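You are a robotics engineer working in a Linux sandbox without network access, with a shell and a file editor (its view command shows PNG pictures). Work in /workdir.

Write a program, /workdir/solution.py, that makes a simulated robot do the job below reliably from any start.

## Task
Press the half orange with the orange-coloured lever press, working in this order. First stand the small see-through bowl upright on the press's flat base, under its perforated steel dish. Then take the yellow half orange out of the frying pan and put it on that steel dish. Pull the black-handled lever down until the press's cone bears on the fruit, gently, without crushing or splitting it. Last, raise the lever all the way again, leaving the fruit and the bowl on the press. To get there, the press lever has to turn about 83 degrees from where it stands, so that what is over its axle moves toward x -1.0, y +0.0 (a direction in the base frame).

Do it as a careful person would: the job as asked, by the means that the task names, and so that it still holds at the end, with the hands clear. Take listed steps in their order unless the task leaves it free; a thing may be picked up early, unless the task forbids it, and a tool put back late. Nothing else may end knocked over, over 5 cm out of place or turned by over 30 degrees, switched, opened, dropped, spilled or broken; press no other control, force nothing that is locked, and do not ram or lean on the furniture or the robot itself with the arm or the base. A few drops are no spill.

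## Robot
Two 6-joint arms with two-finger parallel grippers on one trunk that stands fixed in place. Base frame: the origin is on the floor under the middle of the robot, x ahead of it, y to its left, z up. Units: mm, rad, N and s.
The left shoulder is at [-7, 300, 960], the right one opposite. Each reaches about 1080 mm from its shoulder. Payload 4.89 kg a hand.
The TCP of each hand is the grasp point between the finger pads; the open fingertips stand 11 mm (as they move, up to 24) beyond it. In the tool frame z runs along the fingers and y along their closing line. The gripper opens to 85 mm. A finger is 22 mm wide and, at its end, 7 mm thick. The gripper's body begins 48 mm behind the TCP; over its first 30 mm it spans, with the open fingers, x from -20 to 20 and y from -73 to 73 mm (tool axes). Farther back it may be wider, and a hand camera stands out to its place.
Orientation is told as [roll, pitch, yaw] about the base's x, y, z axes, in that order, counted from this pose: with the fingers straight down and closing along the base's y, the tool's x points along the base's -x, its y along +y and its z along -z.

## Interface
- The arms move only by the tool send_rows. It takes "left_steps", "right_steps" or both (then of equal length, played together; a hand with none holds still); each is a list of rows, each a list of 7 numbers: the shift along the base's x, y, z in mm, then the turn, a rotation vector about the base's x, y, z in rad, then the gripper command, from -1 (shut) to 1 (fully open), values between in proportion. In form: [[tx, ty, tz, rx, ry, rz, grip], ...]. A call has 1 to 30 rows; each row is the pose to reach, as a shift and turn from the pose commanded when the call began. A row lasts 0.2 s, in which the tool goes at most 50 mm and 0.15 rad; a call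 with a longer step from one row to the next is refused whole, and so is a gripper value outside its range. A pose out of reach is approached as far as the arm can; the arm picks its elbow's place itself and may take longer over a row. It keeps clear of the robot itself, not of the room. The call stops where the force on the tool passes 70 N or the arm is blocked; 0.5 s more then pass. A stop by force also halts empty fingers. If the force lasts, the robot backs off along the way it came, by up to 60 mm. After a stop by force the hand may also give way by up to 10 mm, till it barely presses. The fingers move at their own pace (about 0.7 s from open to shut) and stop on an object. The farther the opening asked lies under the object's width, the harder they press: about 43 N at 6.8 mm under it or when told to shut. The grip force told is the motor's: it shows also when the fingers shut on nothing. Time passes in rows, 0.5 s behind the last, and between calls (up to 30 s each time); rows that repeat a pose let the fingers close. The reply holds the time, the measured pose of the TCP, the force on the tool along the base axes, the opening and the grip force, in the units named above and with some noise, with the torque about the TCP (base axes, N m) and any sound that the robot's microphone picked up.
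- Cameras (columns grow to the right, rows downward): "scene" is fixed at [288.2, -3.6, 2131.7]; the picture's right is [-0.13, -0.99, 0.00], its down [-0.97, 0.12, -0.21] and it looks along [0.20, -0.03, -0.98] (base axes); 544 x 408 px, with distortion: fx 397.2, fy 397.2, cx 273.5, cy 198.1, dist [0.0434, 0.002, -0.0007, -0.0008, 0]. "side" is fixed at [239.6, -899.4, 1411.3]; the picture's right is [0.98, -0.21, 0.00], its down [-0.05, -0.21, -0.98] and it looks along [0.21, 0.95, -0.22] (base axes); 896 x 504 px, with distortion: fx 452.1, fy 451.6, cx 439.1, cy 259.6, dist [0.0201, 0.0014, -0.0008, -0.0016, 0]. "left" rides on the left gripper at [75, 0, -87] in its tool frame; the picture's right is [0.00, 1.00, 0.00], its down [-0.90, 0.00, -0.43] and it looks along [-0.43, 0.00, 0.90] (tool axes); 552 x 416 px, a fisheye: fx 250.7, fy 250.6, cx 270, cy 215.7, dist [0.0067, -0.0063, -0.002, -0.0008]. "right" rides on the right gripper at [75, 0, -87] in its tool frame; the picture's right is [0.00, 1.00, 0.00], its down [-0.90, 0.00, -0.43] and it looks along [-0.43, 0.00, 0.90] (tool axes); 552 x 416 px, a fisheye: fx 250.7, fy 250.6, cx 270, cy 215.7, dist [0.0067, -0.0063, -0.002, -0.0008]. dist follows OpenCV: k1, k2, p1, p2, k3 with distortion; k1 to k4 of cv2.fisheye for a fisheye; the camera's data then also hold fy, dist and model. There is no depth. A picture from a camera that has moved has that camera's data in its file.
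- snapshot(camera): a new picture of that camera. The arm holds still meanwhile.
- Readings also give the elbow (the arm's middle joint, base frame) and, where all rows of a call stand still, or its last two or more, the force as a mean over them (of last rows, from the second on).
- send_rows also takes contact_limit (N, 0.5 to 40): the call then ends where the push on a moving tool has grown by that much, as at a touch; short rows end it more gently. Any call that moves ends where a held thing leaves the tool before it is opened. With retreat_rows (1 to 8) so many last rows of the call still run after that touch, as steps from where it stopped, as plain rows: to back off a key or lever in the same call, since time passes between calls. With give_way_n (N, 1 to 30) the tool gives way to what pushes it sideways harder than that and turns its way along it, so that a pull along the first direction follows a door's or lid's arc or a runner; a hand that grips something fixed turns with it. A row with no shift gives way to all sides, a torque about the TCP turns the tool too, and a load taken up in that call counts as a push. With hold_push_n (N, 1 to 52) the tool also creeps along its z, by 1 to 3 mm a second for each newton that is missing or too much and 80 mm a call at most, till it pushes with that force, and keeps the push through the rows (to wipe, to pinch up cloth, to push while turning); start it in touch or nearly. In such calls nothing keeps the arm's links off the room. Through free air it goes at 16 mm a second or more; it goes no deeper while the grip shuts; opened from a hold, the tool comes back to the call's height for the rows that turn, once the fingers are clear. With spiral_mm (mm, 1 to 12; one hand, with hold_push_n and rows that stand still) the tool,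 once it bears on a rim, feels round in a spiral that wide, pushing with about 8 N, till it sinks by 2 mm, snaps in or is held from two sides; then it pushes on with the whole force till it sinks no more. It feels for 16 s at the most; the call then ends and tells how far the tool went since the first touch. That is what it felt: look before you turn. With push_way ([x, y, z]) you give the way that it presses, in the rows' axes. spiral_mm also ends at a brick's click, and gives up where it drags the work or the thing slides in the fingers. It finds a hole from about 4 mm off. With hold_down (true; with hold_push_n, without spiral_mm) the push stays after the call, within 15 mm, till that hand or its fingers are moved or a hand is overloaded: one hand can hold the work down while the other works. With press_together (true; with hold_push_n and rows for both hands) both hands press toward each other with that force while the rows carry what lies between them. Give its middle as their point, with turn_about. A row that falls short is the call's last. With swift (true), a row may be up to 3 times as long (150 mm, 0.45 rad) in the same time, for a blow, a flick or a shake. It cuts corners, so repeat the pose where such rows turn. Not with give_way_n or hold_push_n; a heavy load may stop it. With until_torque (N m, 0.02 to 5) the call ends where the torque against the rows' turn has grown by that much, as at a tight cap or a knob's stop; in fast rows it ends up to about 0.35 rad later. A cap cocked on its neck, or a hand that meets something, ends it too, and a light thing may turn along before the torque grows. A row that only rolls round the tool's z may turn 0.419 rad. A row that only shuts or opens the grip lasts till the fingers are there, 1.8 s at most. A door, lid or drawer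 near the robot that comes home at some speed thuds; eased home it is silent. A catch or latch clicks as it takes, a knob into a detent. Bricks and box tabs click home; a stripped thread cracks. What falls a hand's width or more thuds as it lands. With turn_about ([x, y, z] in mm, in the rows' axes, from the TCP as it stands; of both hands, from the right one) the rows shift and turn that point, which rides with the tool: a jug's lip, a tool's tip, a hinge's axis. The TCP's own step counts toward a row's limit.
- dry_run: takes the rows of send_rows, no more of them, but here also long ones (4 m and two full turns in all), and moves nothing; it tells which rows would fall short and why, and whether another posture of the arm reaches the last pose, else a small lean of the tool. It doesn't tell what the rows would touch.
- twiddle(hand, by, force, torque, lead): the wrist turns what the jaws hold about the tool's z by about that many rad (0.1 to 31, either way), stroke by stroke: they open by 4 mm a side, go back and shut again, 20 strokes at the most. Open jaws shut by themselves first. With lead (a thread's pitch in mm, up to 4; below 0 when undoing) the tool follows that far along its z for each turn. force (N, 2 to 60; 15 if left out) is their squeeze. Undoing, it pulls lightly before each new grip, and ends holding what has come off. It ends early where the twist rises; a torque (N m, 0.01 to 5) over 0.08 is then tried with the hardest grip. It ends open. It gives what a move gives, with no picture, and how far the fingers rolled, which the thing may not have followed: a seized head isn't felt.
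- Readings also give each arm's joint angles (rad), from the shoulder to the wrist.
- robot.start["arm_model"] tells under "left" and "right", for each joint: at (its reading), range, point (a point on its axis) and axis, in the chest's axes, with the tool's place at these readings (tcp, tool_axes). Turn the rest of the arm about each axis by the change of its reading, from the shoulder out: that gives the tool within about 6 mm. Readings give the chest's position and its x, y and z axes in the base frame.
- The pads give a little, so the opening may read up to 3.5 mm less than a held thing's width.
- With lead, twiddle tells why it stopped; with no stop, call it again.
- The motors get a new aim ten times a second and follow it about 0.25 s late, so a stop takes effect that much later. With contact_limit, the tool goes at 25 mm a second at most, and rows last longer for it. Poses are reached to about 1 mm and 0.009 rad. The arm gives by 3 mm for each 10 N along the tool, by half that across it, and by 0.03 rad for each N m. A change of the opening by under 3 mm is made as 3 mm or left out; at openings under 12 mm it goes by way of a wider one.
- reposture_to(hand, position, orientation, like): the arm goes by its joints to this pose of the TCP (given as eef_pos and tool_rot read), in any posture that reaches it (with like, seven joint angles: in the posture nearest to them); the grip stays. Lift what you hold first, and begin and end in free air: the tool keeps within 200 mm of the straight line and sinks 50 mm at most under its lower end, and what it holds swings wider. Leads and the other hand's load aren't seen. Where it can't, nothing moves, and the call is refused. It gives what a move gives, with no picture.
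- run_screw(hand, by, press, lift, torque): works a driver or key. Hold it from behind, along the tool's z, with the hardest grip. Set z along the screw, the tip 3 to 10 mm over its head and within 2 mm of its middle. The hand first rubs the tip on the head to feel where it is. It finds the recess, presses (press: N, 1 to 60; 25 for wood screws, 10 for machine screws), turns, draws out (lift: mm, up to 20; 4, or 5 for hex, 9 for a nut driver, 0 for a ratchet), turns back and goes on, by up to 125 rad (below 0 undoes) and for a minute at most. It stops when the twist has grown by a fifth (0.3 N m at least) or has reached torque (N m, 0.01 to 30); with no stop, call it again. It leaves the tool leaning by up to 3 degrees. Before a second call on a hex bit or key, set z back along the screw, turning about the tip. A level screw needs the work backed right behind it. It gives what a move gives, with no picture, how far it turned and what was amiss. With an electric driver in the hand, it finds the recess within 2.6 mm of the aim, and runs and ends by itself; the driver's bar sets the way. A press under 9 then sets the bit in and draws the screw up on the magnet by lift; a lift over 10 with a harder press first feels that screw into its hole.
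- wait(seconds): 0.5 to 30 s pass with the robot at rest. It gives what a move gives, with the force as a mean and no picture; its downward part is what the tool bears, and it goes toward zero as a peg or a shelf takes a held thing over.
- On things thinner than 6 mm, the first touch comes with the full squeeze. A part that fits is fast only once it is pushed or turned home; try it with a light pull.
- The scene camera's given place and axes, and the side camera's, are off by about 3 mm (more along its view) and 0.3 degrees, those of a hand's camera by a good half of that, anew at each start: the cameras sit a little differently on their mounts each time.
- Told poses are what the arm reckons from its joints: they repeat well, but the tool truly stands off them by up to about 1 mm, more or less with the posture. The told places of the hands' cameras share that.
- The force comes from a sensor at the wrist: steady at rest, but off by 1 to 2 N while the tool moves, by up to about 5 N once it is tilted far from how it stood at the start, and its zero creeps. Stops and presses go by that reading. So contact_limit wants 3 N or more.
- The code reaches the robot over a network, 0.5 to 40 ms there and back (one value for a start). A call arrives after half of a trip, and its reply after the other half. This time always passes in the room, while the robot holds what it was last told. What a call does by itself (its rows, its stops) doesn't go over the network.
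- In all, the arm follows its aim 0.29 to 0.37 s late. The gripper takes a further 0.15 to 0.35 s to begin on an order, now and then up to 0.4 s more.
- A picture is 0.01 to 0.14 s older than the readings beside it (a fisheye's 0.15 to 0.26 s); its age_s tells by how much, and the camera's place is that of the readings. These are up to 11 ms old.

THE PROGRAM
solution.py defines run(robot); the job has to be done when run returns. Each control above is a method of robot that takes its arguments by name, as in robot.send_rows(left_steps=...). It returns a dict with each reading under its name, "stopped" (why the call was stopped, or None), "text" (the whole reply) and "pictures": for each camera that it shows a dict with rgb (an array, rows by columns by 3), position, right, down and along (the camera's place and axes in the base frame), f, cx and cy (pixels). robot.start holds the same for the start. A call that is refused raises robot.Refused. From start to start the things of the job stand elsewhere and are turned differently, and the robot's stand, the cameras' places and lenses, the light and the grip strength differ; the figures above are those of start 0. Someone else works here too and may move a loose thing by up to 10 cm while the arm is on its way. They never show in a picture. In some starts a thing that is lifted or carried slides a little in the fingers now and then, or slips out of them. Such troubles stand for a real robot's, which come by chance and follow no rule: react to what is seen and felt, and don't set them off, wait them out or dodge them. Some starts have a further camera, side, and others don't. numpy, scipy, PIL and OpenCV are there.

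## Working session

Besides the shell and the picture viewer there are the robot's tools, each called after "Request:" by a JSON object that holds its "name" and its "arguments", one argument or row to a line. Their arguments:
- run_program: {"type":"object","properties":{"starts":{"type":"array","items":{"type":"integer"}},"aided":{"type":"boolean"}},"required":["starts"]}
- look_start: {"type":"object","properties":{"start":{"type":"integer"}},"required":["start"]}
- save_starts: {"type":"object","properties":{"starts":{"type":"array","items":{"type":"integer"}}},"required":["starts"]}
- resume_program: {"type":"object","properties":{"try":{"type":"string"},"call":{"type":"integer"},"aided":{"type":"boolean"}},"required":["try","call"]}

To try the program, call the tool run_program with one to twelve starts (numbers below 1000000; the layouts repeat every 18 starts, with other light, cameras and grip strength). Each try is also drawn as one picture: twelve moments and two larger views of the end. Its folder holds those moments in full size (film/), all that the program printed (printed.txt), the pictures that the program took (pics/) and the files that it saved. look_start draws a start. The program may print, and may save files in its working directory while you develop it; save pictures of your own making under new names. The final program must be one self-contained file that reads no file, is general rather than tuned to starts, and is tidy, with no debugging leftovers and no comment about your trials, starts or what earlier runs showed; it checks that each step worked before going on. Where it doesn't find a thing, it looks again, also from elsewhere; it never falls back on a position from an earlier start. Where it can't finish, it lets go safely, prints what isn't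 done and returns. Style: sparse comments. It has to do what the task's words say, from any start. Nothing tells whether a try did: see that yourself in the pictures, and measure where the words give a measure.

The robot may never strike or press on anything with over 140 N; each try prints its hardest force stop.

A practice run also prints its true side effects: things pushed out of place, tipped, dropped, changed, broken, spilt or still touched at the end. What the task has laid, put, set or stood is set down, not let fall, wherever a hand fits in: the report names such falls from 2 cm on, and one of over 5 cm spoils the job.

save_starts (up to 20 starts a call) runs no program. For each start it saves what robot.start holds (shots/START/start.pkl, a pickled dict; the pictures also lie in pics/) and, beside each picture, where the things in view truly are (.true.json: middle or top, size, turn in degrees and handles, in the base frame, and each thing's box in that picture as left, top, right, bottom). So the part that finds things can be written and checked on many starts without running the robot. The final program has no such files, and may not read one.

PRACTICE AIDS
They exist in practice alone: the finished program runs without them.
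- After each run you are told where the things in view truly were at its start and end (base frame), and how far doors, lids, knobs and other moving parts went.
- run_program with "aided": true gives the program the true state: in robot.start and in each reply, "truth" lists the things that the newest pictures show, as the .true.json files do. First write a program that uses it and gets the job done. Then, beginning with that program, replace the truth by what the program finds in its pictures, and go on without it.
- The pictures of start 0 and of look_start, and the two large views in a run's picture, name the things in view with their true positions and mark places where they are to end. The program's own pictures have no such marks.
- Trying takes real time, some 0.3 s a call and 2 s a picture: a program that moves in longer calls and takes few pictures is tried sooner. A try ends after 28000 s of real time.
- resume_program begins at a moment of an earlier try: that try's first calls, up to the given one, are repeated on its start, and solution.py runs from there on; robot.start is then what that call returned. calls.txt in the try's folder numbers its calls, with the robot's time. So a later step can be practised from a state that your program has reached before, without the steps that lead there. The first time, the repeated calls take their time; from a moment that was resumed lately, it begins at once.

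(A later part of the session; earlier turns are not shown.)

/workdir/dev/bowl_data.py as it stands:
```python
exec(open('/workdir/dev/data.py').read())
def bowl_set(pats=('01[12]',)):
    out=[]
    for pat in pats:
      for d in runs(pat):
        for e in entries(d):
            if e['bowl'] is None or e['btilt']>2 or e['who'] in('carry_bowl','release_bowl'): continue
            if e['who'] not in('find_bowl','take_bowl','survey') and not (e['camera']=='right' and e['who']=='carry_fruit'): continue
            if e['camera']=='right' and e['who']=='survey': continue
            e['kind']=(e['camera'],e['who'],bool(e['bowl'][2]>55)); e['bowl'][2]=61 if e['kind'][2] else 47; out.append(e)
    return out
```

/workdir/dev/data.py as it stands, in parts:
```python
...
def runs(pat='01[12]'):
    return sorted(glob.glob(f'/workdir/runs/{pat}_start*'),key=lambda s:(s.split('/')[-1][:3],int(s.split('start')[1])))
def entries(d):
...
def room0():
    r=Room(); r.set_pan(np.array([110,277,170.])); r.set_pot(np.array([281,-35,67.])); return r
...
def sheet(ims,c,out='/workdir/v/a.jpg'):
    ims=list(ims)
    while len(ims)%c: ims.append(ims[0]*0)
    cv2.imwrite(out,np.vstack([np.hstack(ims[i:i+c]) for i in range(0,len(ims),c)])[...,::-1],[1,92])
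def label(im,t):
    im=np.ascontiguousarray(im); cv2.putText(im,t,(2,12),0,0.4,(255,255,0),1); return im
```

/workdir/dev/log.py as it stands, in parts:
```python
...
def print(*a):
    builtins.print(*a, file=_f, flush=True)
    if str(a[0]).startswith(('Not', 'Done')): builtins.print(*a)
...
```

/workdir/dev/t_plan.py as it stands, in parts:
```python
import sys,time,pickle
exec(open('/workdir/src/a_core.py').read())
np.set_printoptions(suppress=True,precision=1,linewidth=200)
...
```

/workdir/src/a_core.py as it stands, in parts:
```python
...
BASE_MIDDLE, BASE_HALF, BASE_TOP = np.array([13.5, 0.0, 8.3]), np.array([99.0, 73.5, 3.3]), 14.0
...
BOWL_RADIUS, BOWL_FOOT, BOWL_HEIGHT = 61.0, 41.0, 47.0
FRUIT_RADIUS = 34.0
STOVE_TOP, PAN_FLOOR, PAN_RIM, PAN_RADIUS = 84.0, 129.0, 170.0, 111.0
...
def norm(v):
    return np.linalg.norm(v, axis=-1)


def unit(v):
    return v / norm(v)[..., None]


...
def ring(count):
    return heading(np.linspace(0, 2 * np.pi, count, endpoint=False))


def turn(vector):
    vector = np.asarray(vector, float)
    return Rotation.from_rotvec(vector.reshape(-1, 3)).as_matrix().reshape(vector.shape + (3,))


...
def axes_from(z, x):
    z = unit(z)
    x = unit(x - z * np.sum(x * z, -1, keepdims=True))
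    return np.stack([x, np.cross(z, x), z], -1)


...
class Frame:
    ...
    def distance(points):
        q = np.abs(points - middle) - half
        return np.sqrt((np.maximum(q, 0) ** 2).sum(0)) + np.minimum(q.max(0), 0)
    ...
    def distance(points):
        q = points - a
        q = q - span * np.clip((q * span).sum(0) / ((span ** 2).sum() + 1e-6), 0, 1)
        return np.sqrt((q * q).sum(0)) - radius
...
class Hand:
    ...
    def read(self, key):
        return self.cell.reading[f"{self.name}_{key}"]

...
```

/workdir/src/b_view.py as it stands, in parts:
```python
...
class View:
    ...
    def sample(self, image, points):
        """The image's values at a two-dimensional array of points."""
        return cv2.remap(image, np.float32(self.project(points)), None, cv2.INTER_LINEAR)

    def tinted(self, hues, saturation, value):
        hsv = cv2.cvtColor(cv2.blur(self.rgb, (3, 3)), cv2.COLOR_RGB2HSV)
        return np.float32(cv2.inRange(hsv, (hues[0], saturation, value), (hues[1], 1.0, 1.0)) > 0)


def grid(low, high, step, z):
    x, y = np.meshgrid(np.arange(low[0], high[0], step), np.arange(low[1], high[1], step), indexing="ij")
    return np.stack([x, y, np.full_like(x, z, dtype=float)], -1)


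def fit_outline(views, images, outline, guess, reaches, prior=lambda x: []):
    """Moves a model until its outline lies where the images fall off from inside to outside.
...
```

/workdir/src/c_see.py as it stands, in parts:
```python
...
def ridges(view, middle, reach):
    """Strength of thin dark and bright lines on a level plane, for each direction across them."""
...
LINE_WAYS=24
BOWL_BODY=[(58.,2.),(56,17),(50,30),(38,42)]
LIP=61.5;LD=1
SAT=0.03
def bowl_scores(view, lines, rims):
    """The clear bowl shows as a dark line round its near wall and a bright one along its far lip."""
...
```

```bash
cd /workdir && python3 - <<'E'
s=open('src/c_see.py').read()
s=s.replace("BOWL_BODY=[(58.,2.),(56,17),(50,30),(38,42)]","BOWL_BODY=[(57.5,7.),(53,30),(39.5,46)]").replace("LIP=61.5;LD=1","LIP=60.3;LD=1")
open('src/c_see.py','w').write(s)
E
cat > /tmp/a.py <<'E'
exec(open('/workdir/dev/bowl_data.py').read())
S=bowl_set(); R={}; ims=[]
for e in S:
    c=e['bowl']; t=time.time(); L=ridges(e['view'],c,230); g=grid(c-140,c+140,2,c[2]); s=bowl_scores(e['view'],L,g); far=norm(g-c)>15
    a,b=s[~far].max(),s[far].max(); R.setdefault(e['kind'],[]).append((round(a*100),round(b*100)))
    if a-b<.14: print(e['tag'],e['kind'],a,b,g[far][s[far].argmax()],c); ims.append(label(np.uint8(255*e['view'].rgb),e['tag']))
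for k,r in R.items(): print(k,r)
print(time.time()-t); sheet(ims[:8],4)
E
python3 /tmp/a.py
```

```text
011_2:3 ('left', 'take_bowl', False) 0.3825324804767621 0.28742971744749707 [145. 115.  47.] [237. 109.  47.]
011_4:3 ('left', 'take_bowl', False) 0.39953323987532713 0.3096764738847403 [185. 193.  47.] [285. 109.  47.]
011_5:3 ('left', 'take_bowl', False) 0.4267466502729042 0.2994152495687273 [184. 191.  47.] [284. 111.  47.]
012_8:2 ('left', 'find_bowl', False) 0.5224309355233949 0.389001598709001 [279. -35.  47.] [229. 105.  47.]
012_8:3 ('left', 'take_bowl', False) 0.22855699008057648 0.3332071613209943 [283. -33.  47.] [179.  61.  47.]
012_8:4 ('left', 'take_bowl', False) 0.32425163296160303 0.2858759250160075 [ 73. -39.  47.] [179.  61.  47.]
012_9:1 ('left', 'survey', False) 0.48288047785413873 0.353614139283797 [280. -29.  47.] [208. 105.  47.]
012_11:2 ('left', 'find_bowl', False) 0.5242862215385303 0.401492269700005 [277. -35.  47.] [239.  97.  47.]
012_11:3 ('left', 'take_bowl', False) 0.40400382250228284 0.3514481155822675 [285. -35.  47.] [239.  97.  47.]
012_13:3 ('left', 'take_bowl', False) 0.4554304302931853 0.338095777558658 [281. -34.  47.] [265.  88.  47.]
012_14:1 ('left', 'survey', False) 0.4753695640001588 0.34784775481420693 [279. -36.  47.] [265.  88.  47.]
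012_14:3 ('left', 'take_bowl', False) 0.419121455931693 0.34062281468262284 [281. -34.  47.] [265.  88.  47.]
012_15:1 ('left', 'survey', False) 0.4781461281325625 0.34269205985788415 [281. -34.  47.] [265.  88.  47.]
012_15:3 ('left', 'take_bowl', False) 0.39219747244944775 0.34908210703482245 [283. -34.  47.] [265.  88.  47.]
012_16:3 ('left', 'take_bowl', False) 0.3903134410736418 0.3508779438367735 [283. -34.  47.] [265.  88.  47.]
012_21:3 ('left', 'take_bowl', False) 0.4731914424375185 0.33554097839320735 [281. -33.  47.] [189.  75.  47.]
012_21:4 ('left', 'take_bowl', False) 0.3467620022558651 0.26515020664291583 [ 71. -37.  47.] [189.  75.  47.]
012_21:9 ('left', 'find_bowl', False) 0.3430711151094574 0.3328710387932879 [190. 206.  47.] [192.  74.  47.]
012_21:10 ('left', 'take_bowl', False) 0.380833239534254 0.27213421134062565 [204. 160.  47.] [192.  74.  47.]
('left', 'survey', False) [(51, 32), (46, 31), (46, 28), (45, 23), (52, 26), (47, 27), (50, 29), (51, 24), (48, 35), (49, 27), (47, 29), (50, 34), (48, 34), (48, 35), (48, 34), (48, 30), (46, 28), (44, 28)]
('left', 'find_bowl', False) [(72, 35), (63, 27), (67, 40), (49, 24), (60, 22), (64, 24), (59, 33), (52, 39), (71, 45), (51, 36), (52, 40), (71, 32), (67, 38), (66, 39), (58, 42), (60, 37), (61, 39), (54, 38), (34, 33)]
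('left', 'take_bowl', False) [(57, 31), (38, 29), (56, 35), (40, 31), (43, 30), (54, 29), (54, 33), (23, 33), (32, 29), (65, 37), (51, 32), (40, 35), (52, 35), (46, 34), (42, 34), (39, 35), (39, 35), (52, 33), (47, 34), (35, 27), (38, 27)]
('left', 'find_bowl', True) [(78, 24), (80, 24), (68, 25), (74, 23), (79, 25), (57, 28), (75, 27), (75, 23), (62, 25), (76, 23), (74, 22), (71, 23), (78, 24), (61, 23), (72, 22), (71, 23), (75, 23), (49, 23), (61, 25)]
('right', 'carry_fruit', True) [(52, 26), (51, 24), (45, 23), (46, 19), (45, 21), (48, 23), (50, 23), (48, 24), (45, 20), (48, 22), (49, 23), (50, 23), (45, 24), (45, 26), (47, 26), (50, 23), (52, 24), (50, 25), (50, 24), (48, 26), (53, 19)]
('left', 'take_bowl', True) [(51, 28)]
0.3003699779510498
```

View /workdir/v/a.jpg

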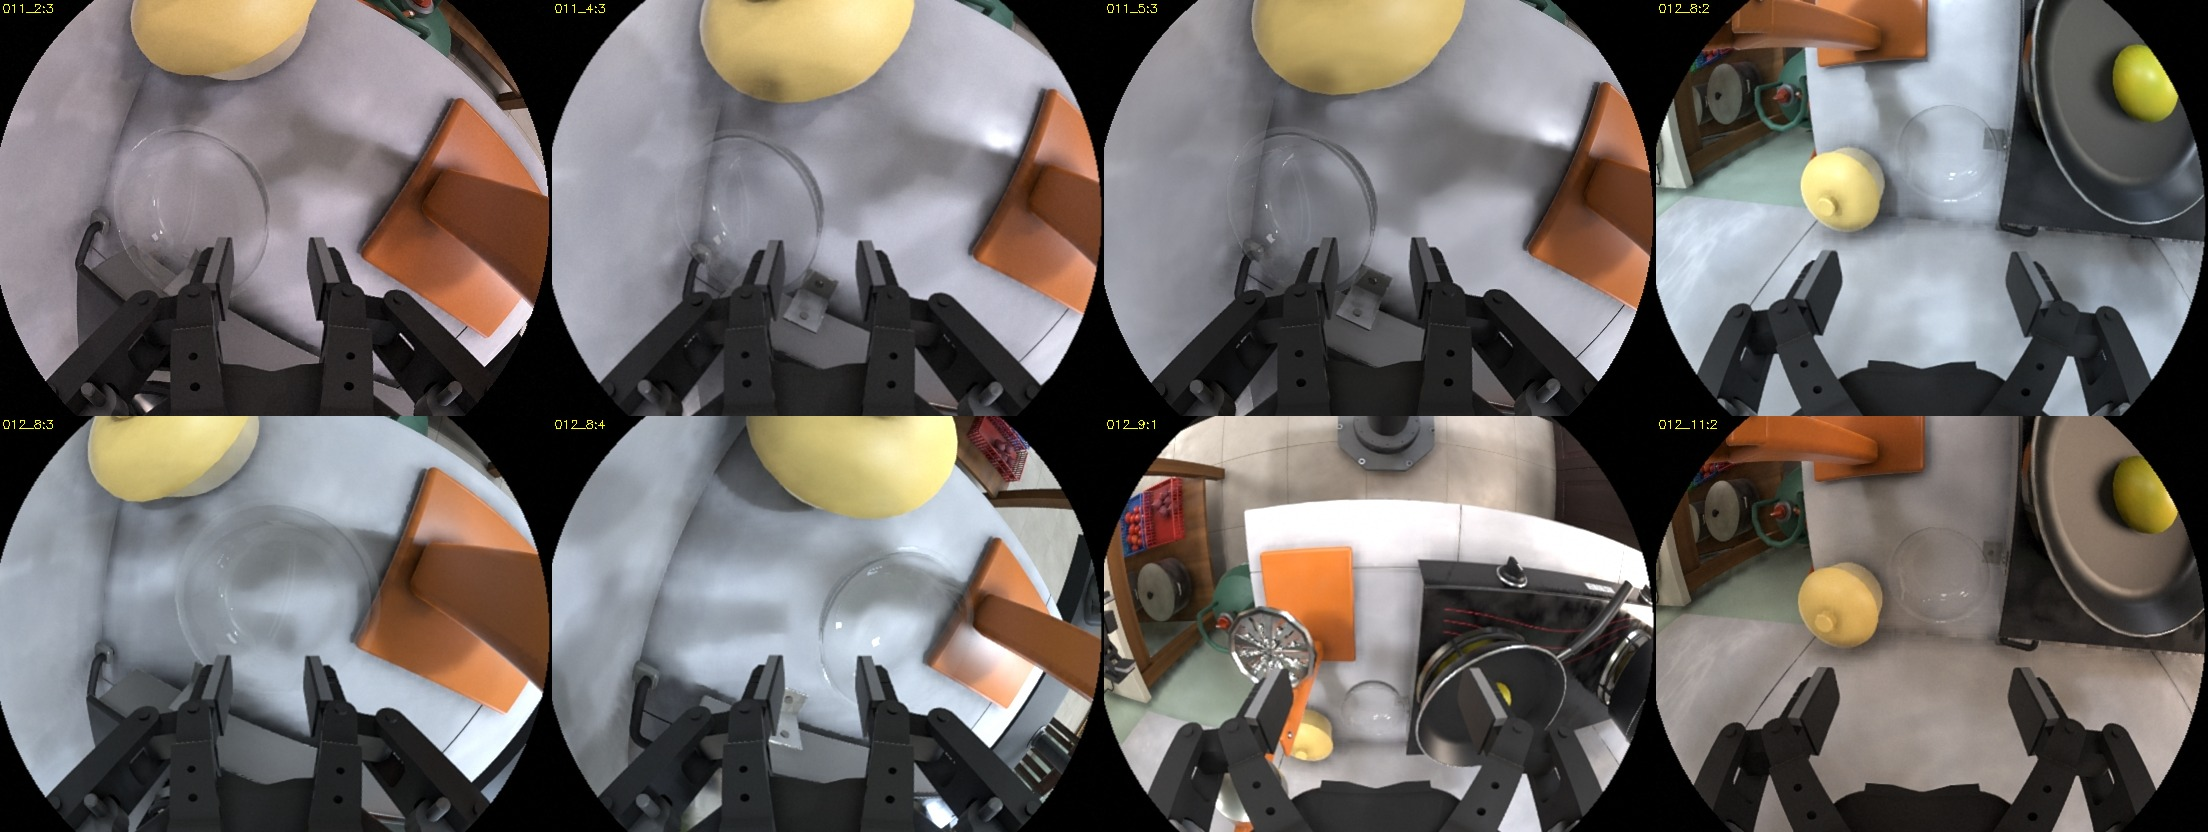

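```bash
cd /workdir && cat > /tmp/a.py <<'E'
exec(open('/workdir/dev/bowl_data.py').read())
S=bowl_set(); room=room0()
def ridges(view, middle, reach, P):
    plane = grid(middle - reach, middle + reach, 1.0, middle[2])
    gray=view.rgb.mean(-1)
    flat = view.sample(np.log(gray + P['eps']), plane)
    cells = grid((-14, -14), (15, 15), 1, 0)
    dark, bright = [], []
    for way in ring(2 * LINE_WAYS)[:LINE_WAYS]:
        kernel = np.exp(-(cells @ way / P['sn']) ** 2 - (cells @ np.cross(Z, way) / P['st']) ** 2)
        line = cv2.filter2D(flat, -1, np.float32(kernel / kernel.sum()))
        sides = [cv2.warpAffine(line, np.c_[np.eye(2), shift * way[1::-1]], line.shape[::-1]) for shift in (-P['d'],P['d'])]
        dark.append(np.minimum(*sides) - line)
        bright.append(line - np.maximum(*sides))
    out=[]
    for a in (dark,bright):
        a=np.array(a).clip(0); a=a/(a.max(0)+P['sat']); a=a**P['pw']; out.append(a-P['sub']*a.mean(0))
    return plane[0, 0], *out
def bowl_scores(view, lines, rims,P):
    corner, dark, bright = lines
    toward = (view.eye - rims) * (1, 1, 0)
    height = view.eye[2] - corner[2]
    radius, depth = np.transpose(BOWL_BODY)
    shrink = height / (height + depth)
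    score = 0; u=unit(toward)
    for k, way in enumerate(ring(2 * LINE_WAYS)):
        ring_ = np.argmax((toward @ way)[..., None] * (1 - shrink) + radius * shrink, -1)
        wall = rims + toward * (1 - shrink[ring_, None]) + (radius * shrink)[ring_, None] * way
        c=u@way
        for image, points, weight in ((dark, wall, np.clip(P['a']+1.5*c,P['a0'],1)), (bright, rims + 60.2 * way, np.clip(P['b']-1.5*c,P['b0'],1))):
            found = cv2.remap(image[k % LINE_WAYS], np.float32((points - corner)[..., 1::-1]), None, cv2.INTER_LINEAR)
            score = score + weight * found
    return score / (2 * LINE_WAYS)
S=[e for i,e in enumerate(S) if e['kind'][1]!='survey' and (e['kind'][0]=='left' and not e['kind'][2] or i%4==0)]
for e in S:
    c=e['bowl']; g=grid(c-110,c+110,2,c[2]); e['g']=g; e['far']=norm(g-c)>15
    e['ok']=room.distance(g[...,None,:]+np.vstack([58*ring(16),0*Z]),('base','counter')).min(-1)>-5
def ev(P,show=False):
    R=[]
    for e in S:
        s=bowl_scores(e['view'],ridges(e['view'],e['bowl'],185,P),e['g'],P); R.append((s[~e['far']].max(),s[e['far']&e['ok']].max()))
    R=np.array(R)*100; t,f=np.sort(R[:,0]),np.sort(R[:,1])[::-1]
    if show: print(t.round(),f.round(),[S[i]['tag'] for i in np.argsort(R[:,0])[:4]])
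    return t[:5].mean()/f[:5].mean()
P=dict(eps=.04,sn=1.3,st=6,d=4.5,sat=.015,pw=1,sub=1,a=.75,b=.25,a0=0,b0=0); t=time.time(); best=ev(P,True); print(best,time.time()-t)
for k,vals in dict(b0=[.5,1],a0=[.4],sat=[.005,.03],pw=[2,3],sub=[0,.5],st=[9],d=[3.5,5.5],sn=[.9,1.8],eps=[.15],b=[.75],a=[1.2]).items():
    for v in vals:
        r=ev({**P,k:v}); print(k,v,round(r,2),end='; ',flush=True)
        if r>best: best=r; P[k]=v
print(P); ev(P,True)
E
timeout 570 python3 /tmp/a.py
```

```text
[11. 17. 18. 21. 21. 22. 22. 23. 23. 24. 24. 25. 25. 25. 25. 26. 26. 27. 27. 28. 29. 29. 30. 31. 31. 31. 32. 33. 33. 33. 33. 33. 34. 34. 34. 36. 36. 36. 37. 38. 39. 39. 39. 41. 41. 41. 42. 44. 45.
 47.] [14. 13. 13. 11. 11. 11. 11. 11. 11. 11. 10. 10. 10. 10. 10. 10. 10. 10. 10. 10. 10. 10. 10.  9.  9.  9.  9.  9.  9.  9.  9.  8.  8.  8.  8.  8.  8.  8.  7.  7.  7.  7.  7.  7.  7.  7.  6.  6.  6.
  6.] ['012_8:3', '012_8:4', '012_21:4', '012_21:9']
1.4050162092950422 10.989798784255981
b0 0.5 1.46; b0 1 1.37; a0 0.4 1.46; sat 0.005 1.46; sat 0.03 1.39; pw 2 1.46; pw 3 1.4; sub 0 1.31; sub 0.5 1.38; st 9 1.39; d 3.5 1.74; d 5.5 1.2; sn 0.9 1.85; sn 1.8 1.61; eps 0.15 1.89; b 0.75 1.82; a 1.2 1.71; {'eps': 0.15, 'sn': 0.9, 'st': 6, 'd': 3.5, 'sat': 0.015, 'pw': 1, 'sub': 1, 'a': 0.75, 'b': 0.25, 'a0': 0.4, 'b0': 0.5}
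[17. 19. 21. 23. 23. 24. 25. 25. 25. 27. 28. 28. 28. 28. 28. 31. 32. 32. 32. 32. 33. 33. 33. 33. 34. 34. 34. 34. 34. 35. 35. 35. 36. 37. 37. 37. 38. 39. 39. 39. 39. 40. 41. 41. 41. 41. 41. 42. 42.
 46.] [11. 11. 11. 11. 11. 10. 10. 10. 10. 10. 10. 10. 10. 10.  9.  9.  9.  9.  9.  9.  9.  9.  9.  9.  9.  9.  9.  8.  8.  8.  8.  8.  8.  8.  7.  7.  7.  7.  7.  7.  7.  7.  7.  7.  7.  6.  6.  6.  6.
  6.] ['012_8:3', '012_8:4', '012_21:4', '012_11:3']
```

```bash
cd /workdir && python3 - <<'E'
s=open('/tmp/a.py').read()
i=s.index("P=dict(eps")
s=s[:i].replace("rims + 60.2 * way","rims + P['lip'] * way").replace("np.transpose(BOWL_BODY)","np.array([[P['r1'],P['r2'],39.5],[P['d1'],30,46]])")+'''
P={'eps': 0.15, 'sn': 0.9, 'st': 6, 'd': 3.5, 'sat': 0.015, 'pw': 1, 'sub': 1, 'a': 0.75, 'b': 0.25, 'a0': 0.4, 'b0': 0.5,'lip':60.2,'r1':57.5,'r2':53,'d1':7}; best=ev(P,True)
for k,vals in dict(d=[3,2.5],sn=[.7],lip=[61,59.5],r1=[58.3,56.8],d1=[4],r2=[52,54],sat=[.007,.025],st=[4.5,8],eps=[.4],b0=[.7],a0=[.7,0.],a=[.4]).items():
    for v in vals:
        r=ev({**P,k:v}); print(k,v,round(r,2),end='; ',flush=True)
        if r>best: best=r; P[k]=v
print(P); ev(P,True)
'''
open('/tmp/b.py','w').write(s)
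E
timeout 570 python3 /tmp/b.py
```

```text
[17. 19. 21. 23. 23. 24. 25. 25. 25. 27. 28. 28. 28. 28. 28. 31. 32. 32. 32. 32. 33. 33. 33. 33. 34. 34. 34. 34. 34. 35. 35. 35. 36. 37. 37. 37. 38. 39. 39. 39. 39. 40. 41. 41. 41. 41. 41. 42. 42.
 46.] [11. 11. 11. 11. 11. 10. 10. 10. 10. 10. 10. 10. 10. 10.  9.  9.  9.  9.  9.  9.  9.  9.  9.  9.  9.  9.  9.  8.  8.  8.  8.  8.  8.  8.  7.  7.  7.  7.  7.  7.  7.  7.  7.  7.  7.  6.  6.  6.  6.
  6.] ['012_8:3', '012_8:4', '012_21:4', '012_11:3']
d 3 1.97; d 2.5 1.81; sn 0.7 1.98; lip 61 1.88; lip 59.5 1.77; r1 58.3 2.07; r1 56.8 1.78; d1 4 1.72; r2 52 1.99; r2 54 1.89; sat 0.007 2.01; sat 0.025 1.96; st 4.5 2.02; st 8 1.9; eps 0.4 2.04; b0 0.7 2.04; a0 0.7 2.03; a0 0.0 1.98; a 0.4 2.18; {'eps': 0.15, 'sn': 0.7, 'st': 6, 'd': 3, 'sat': 0.015, 'pw': 1, 'sub': 1, 'a': 0.4, 'b': 0.25, 'a0': 0.4, 'b0': 0.5, 'lip': 60.2, 'r1': 58.3, 'r2': 53, 'd1': 7}
[17. 20. 22. 22. 22. 22. 22. 23. 23. 24. 25. 25. 26. 26. 26. 27. 27. 28. 28. 29. 29. 30. 30. 31. 32. 32. 32. 32. 32. 32. 33. 33. 33. 33. 33. 34. 34. 35. 35. 36. 36. 36. 36. 38. 38. 38. 39. 40. 42.
 43.] [10.  9.  9.  9.  9.  9.  9.  9.  8.  8.  8.  8.  8.  8.  8.  8.  8.  8.  8.  8.  8.  8.  8.  7.  7.  7.  7.  7.  7.  7.  7.  7.  7.  7.  7.  7.  7.  6.  6.  6.  6.  6.  6.  6.  6.  6.  6.  6.  5.
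  5.] ['012_8:4', '012_21:9', '012_11:3', '011_6:8']
```

```bash
cd /workdir && python3 - <<'E'
s=open('src/c_see.py').read()
s=s[:s.index("def ridges(")]+'''def thin_lines(view, low, high, z):
    """Evidence of thin dark and thin bright lines on a level plane, for each way across them."""
    flat = view.sample(np.log(view.rgb.mean(-1) + 0.15), grid(low, high, 1, z))
    cells = grid((-12, -12), (13, 13), 1, 0)
    lines = []
    for way in ring(48)[:24]:
        kernel = np.exp(-(cells @ way / 0.8) ** 2 - (cells @ np.cross(Z, way) / 6) ** 2)
        line = cv2.filter2D(flat, -1, np.float32(kernel / kernel.sum()))
        sides = [cv2.warpAffine(line, np.c_[np.eye(2), shift * way[1::-1]], line.shape[::-1]) for shift in (-3, 3)]
        lines.append([np.minimum(*sides) - line, line - np.maximum(*sides)])
    lines = np.clip(lines, 0, None)
    lines /= lines.max(0) + 0.015
    lines -= lines.mean(0)

    def evidence(way, bright, points):
        where = np.float32(points[..., 1::-1] - low[::-1])
        return cv2.remap(lines[way % 24, bright], where, None, cv2.INTER_LINEAR)
    return evidence


def peak(places, scores, width):
    """The best place, refined by the scores around it, and its score."""
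    places, scores = places.reshape(-1, 3), scores.ravel()
    near = norm(places - places[scores.argmax()]) < width
    return np.average(places[near], 0, np.exp(12 * scores[near] / max(scores.max(), 1e-3))), scores.max()


def see_bowl(view, room):
    """The rim's middle. The bowl shows as a dark line round its near wall and a bright one on its far lip."""
    found = []
    for low, high, floor in (((-90, -65), (300, 135), 0), ((-85, -72), (85, 73), BASE_TOP)):
        rims = grid(low, high, 2, floor + BOWL_HEIGHT)
        evidence = thin_lines(view, np.subtract(low, 90), np.add(high, 90), floor + BOWL_HEIGHT)
        toward = (view.eye - rims) * (1, 1, 0)
        radius, depth = np.transpose(BOWL_BODY)
        sunk = depth / (view.eye[2] - floor - BOWL_HEIGHT + depth)
        scores = 0
        for k, way in enumerate(ring(48)):
            widest = np.argmax((toward @ way)[..., None] * sunk + radius * (1 - sunk), -1)[..., None]
            wall = rims + toward * sunk[widest] + (radius * (1 - sunk))[widest] * way
            near = 1.5 * (toward @ way) / (norm(toward) + 1)
            scores += np.clip(0.4 + near, 0.4, 1) * evidence(k, 0, wall) / 48
            scores += np.clip(0.25 - near, 0.5, 1) * evidence(k, 1, rims + 60.2 * way) / 48
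        likely = (scores > 0.06) & ((np.abs(rims - BASE_MIDDLE) < BASE_HALF)[..., :2].all(-1) == (floor > 0))
        body = rims[likely][:, None] + np.vstack([56 * ring(16), -20 * Z])
        likely[likely] = room.distance(body, ("counter", "base", "bowl", "fruit")).min(-1) > -5
        found.append(peak(rims, scores * likely, 7))
    rim, score = max(found, key=lambda item: item[1])
    return (rim if score > 0.135 else None),score


def yellow(view):
    red, green, blue = np.moveaxis(view.rgb, -1, 0)
    return (green - blue - np.abs(red - green)).clip(0) / (green + 0.3)


def dome_axis(tilt):
    return turn(np.r_[tilt, 0] / FRUIT_RADIUS)[:, 2]


def fruit_outline(place, eye):
    face, axis = place[:3], dome_axis(place[3:])
    sine = min(FRUIT_RADIUS / norm(face - eye), 0.9)
    normals = (np.sqrt(1 - sine ** 2) * ring(60) - sine * Z) @ axes_from(face - eye, X + 0.1 * Y).T
    return face + FRUIT_RADIUS * unit(normals - axis * np.minimum(normals @ axis, 0)[:, None] * 0.999), normals


def blobs(view, mask):
    """Middle ray and angular radius of each patch of a mask, largest first."""
    contours, _ = cv2.findContours(np.uint8(mask), cv2.RETR_EXTERNAL, cv2.CHAIN_APPROX_NONE)
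    for contour in sorted(contours, key=cv2.contourArea, reverse=True)[:5]:
        if cv2.contourArea(contour) > 60:
            rays = view.ray(contour[:, 0])
            middle = unit(rays.mean(0))
            yield middle, np.percentile(norm(rays - middle), 75)
'''
open('src/c_see.py','w').write(s)
s=open('src/a_core.py').read()
s=s.replace("FRUIT_RADIUS = 34.0","BOWL_BODY = ((58.3, 7.0), (53.0, 30.0), (39.5, 46.0))  # radius and depth under the rim\nFRUIT_RADIUS = 34.0")
open('src/a_core.py','w').write(s)
E
cat > /tmp/a.py <<'E'
exec(open('/workdir/dev/bowl_data.py').read())
S=bowl_set(); room=room0(); R={}
for e in S:
    t=time.time(); b,s=see_bowl(e['view'],room); t=time.time()-t
    if b is None or norm(b-e['bowl'])>5: print(e['tag'],e['kind'],b,e['bowl'],s)
    else: R.setdefault(e['kind'],[]).append([*(b-e['bowl'])[:2],s*100])
for k,r in R.items(): print(k,len(r),np.mean(r,0),np.std(r,0),np.min(r,0)[2])
print(t)
R={}
for d in runs():
    for e in entries(d):
        if e['fruit'] is None or e['who'] not in('find_fruit','take_fruit'): continue
        v=e['view']; c=e['fruit']; B=list(blobs(v,v.tinted((46,72),.45,.2)))
        x,s=fit_outline([v],[yellow(v)],fruit_outline,np.r_[c+2,0,0],(6,3,2),lambda x:x[3:]*5)
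        y,s2=fit_outline([v],[yellow(v)],fruit_outline,np.r_[c+2,3,3],(6,3,2),lambda x:x[3:]*.02)
        if e['ftilt']>3: print(e['tag'],e['ftilt'],c,x,s,y,s2); continue
        R.setdefault((e['who'],c[2]>150),[]).append([*(x[:3]-c),s*100,*(y[:3]-c),*np.degrees(y[3:]/34),s2*100,len(B),B[0][1]*norm(c-v.eye)])
for k,r in R.items(): print(k,len(r),np.mean(r,0),np.std(r,0),np.min(r,0),sep='\n')
E
python3 /tmp/a.py
```

```text
011_5:1 ('left', 'survey', False) [278.2 108.9  47. ] [284. 111.  47.] 0.30256542225330746
011_6:19 ('right', 'carry_fruit', True) [-13.1   4.   61. ] [-13.  -1.  61.] 0.2772521838920059
011_6:24 ('right', 'carry_fruit', True) [-13.   4.  61.] [-13.  -1.  61.] 0.28436720913762575
011_6:29 ('right', 'carry_fruit', True) [-13.1   4.   61. ] [-13.  -1.  61.] 0.2592283826253477
012_11:13 ('right', 'carry_fruit', True) [-13.  -4.  61.] [-12.   1.  61.] 0.28558121907935313
012_17:1 ('left', 'survey', False) [ 57.  -71.6  61. ] [265.  88.  47.] 0.19785052166765618
('left', 'survey', False) 16 [-1.8 -1.2 23.6] [1.  1.9 1.9] 20.055295492472613
('left', 'find_bowl', False) 19 [-1.  -0.3 33.5] [1.6 1.4 6.1] 17.427834288560433
('left', 'take_bowl', False) 21 [ 0.1 -1.  28. ] [1.6 1.2 6. ] 15.620455495825542
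('left', 'find_bowl', True) 19 [ 0.1 -0.5 28.9] [1.8 1.3 5.5] 20.24752746574566
('right', 'carry_fruit', True) 17 [-0.5  0.4 23.8] [1.8 2.  1.8] 21.27735288159813
('left', 'take_bowl', True) 1 [ 2.  -0.4 21.1] [0. 0. 0.] 21.14277542665343
0.6667158603668213
012_8:15 40 [ 74. 211. 123.] [ 68.1 199.5 133.3   0.   -0. ] 0.5 [ 67.9 200.5 141.5   1.    2.9] 0.6333333333333333
012_8:16 40 [ 74. 211. 123.] [ 73.7 200.3 137.8  -0.   -0. ] 0.45 [ 74.1 199.9 139.   -6.4  -8.9] 0.5
012_8:20 53 [ 78. 216. 121.] [ 69.5 202.1 155.4   0.    0. ] 0.5 [ 67.9 201.2 156.2   0.6 -36.7] 0.5
012_8:21 53 [ 78. 216. 121.] [ 76.4 212.  146.5  -0.    0. ] 0.45 [ 72.1 202.8 156.1 -13.7   6.8] 0.7
012_8:22 53 [ 74. 212. 121.] [ 69.8 204.4 132.3   0.    0. ] 0.48333333333333334 [ 69.8 204.4 132.3   0.    0. ] 0.48333333333333334
012_8:23 53 [ 74. 212. 121.] [ 77.3 196.7 128.7  -0.   -0. ] 0.3333333333333333 [ 75.8 200.  135.5  12.9 -14.5] 0.6166666666666667
012_8:24 51 [ 74. 212. 121.] [ 63.6 197.7 157.1   0.    0. ] 0.5 [ 56.2 193.6 162.2 -26.  -16.6] 0.65
012_8:25 51 [ 74. 212. 121.] [ 77.1 197.6 129.7  -0.   -0. ] 0.36666666666666664 [ 73.5 204.8 145.3  76.2  23.7] 0.6166666666666667
012_8:26 51 [ 74. 212. 121.] [ 64.2 198.1 156.5   0.    0. ] 0.5 [ 56.3 193.3 162.2 -24.8 -16.9] 0.6333333333333333
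012_8:27 51 [ 74. 212. 121.] [ 77.8 198.2 130.   -0.   -0. ] 0.36666666666666664 [ 68.3 199.7 150.9 -13.3  79.6] 0.6166666666666667
012_8:28 50 [ 74. 213. 121.] [ 58.9 214.4 135.6  -0.   -0. ] 0.25 [ 63.  198.2 156.8 -21.3 -22.1] 0.6166666666666667
012_8:29 50 [ 74. 213. 121.] [ 77.7 198.4 130.4  -0.   -0. ] 0.35 [ 74.7 198.8 138.7  23.2  83.8] 0.48333333333333334
('find_fruit', np.False_)
20
[ -0.2  -0.8   4.2 100.   -0.4  -0.8   4.7   7.3  10.  100.    1.   34.6]
[1.2 1.  1.1 0.  1.2 1.  1.2 3.7 2.4 0.  0.  0.3]
[ -3.6  -2.5   2.2 100.   -3.7  -2.4   2.6  -0.3   2.8 100.    1.   33.9]
('take_fruit', np.False_)
20
[ -1.3  -0.3   1.5 100.   -1.6  -0.3   1.8  -0.2   2.  100.    1.1  34.3]
[1.  1.4 1.1 0.  1.  1.4 1.1 0.8 0.7 0.  0.4 0.3]
[ -3.3  -2.5   0.1 100.   -3.6  -2.5   0.3  -1.5   0.8 100.    1.   33.7]
('find_fruit', np.True_)
17
[ 0.7 -0.7 -5.2 92.5 -2.   2.4  3.7 15.6  4.6 88.7  2.3 41.5]
[ 2.1  1.6  2.8  4.1  3.1  3.8 11.7 13.6  5.6  9.1  1.   2.9]
[ -3.7  -3.2  -9.9  85.  -11.4  -1.9  -5.4 -14.2  -7.1  68.3   1.   35. ]
```

```bash
cd /workdir && cat > /tmp/a.py <<'E'
exec(open('/workdir/dev/data.py').read())
ims=[]
def crop(e,t=''):
    v=e['view']; c=e['fruit']+(0,0,12); ax=axes_from(c-v.eye,X+.1*Y); g=grid((-70,-70),(70,70),.5,0)@ax.T+c
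    a=np.uint8(255*v.sample(v.rgb,g)); b=cv2.cvtColor(np.uint8(np.clip(v.sample(yellow(v),g)*400,0,255)),cv2.COLOR_GRAY2RGB); b[...,2]=v.sample(v.tinted((46,72),.45,.2),g)*255
    return label(np.vstack([a,b]),e['tag']+' '+e['who']+str(e['ftilt']))
E=entries('runs/012_start8')
for i in (15,16,20,21,22,23,24): ims.append(crop(E[i]))
for d in runs()[:7]:
    E=entries(d); e=[e for e in E if e['who']=='find_fruit'][-1]
    ims.append(crop(e if len(ims)<11 else E[-1]))
sheet(ims,7)
e=entries('runs/012_start8')[15]; print(e['truth']['orange half'],e['true_frame'].origin)
print(E[-1]['truth']['orange half'],E[-1]['fruit'])
E
python3 /tmp/a.py
```

```text
{'name': 'orange half', 'centre': [564.0, 101.0, 1023.0], 'size': [68.0, 68.0, 33.0], 'yaw': -14.0, 'tilt': 40, 'foot_top_z': [983.0, 1064.0]} [ 490. -110.  860.]
{'name': 'orange half', 'centre': [538.0, -210.0, 1048.0], 'size': [68.0, 68.0, 33.0], 'yaw': -40.0, 'tilt': 0, 'foot_top_z': [1032.0, 1065.0]} [ -2.   0. 172.]
```

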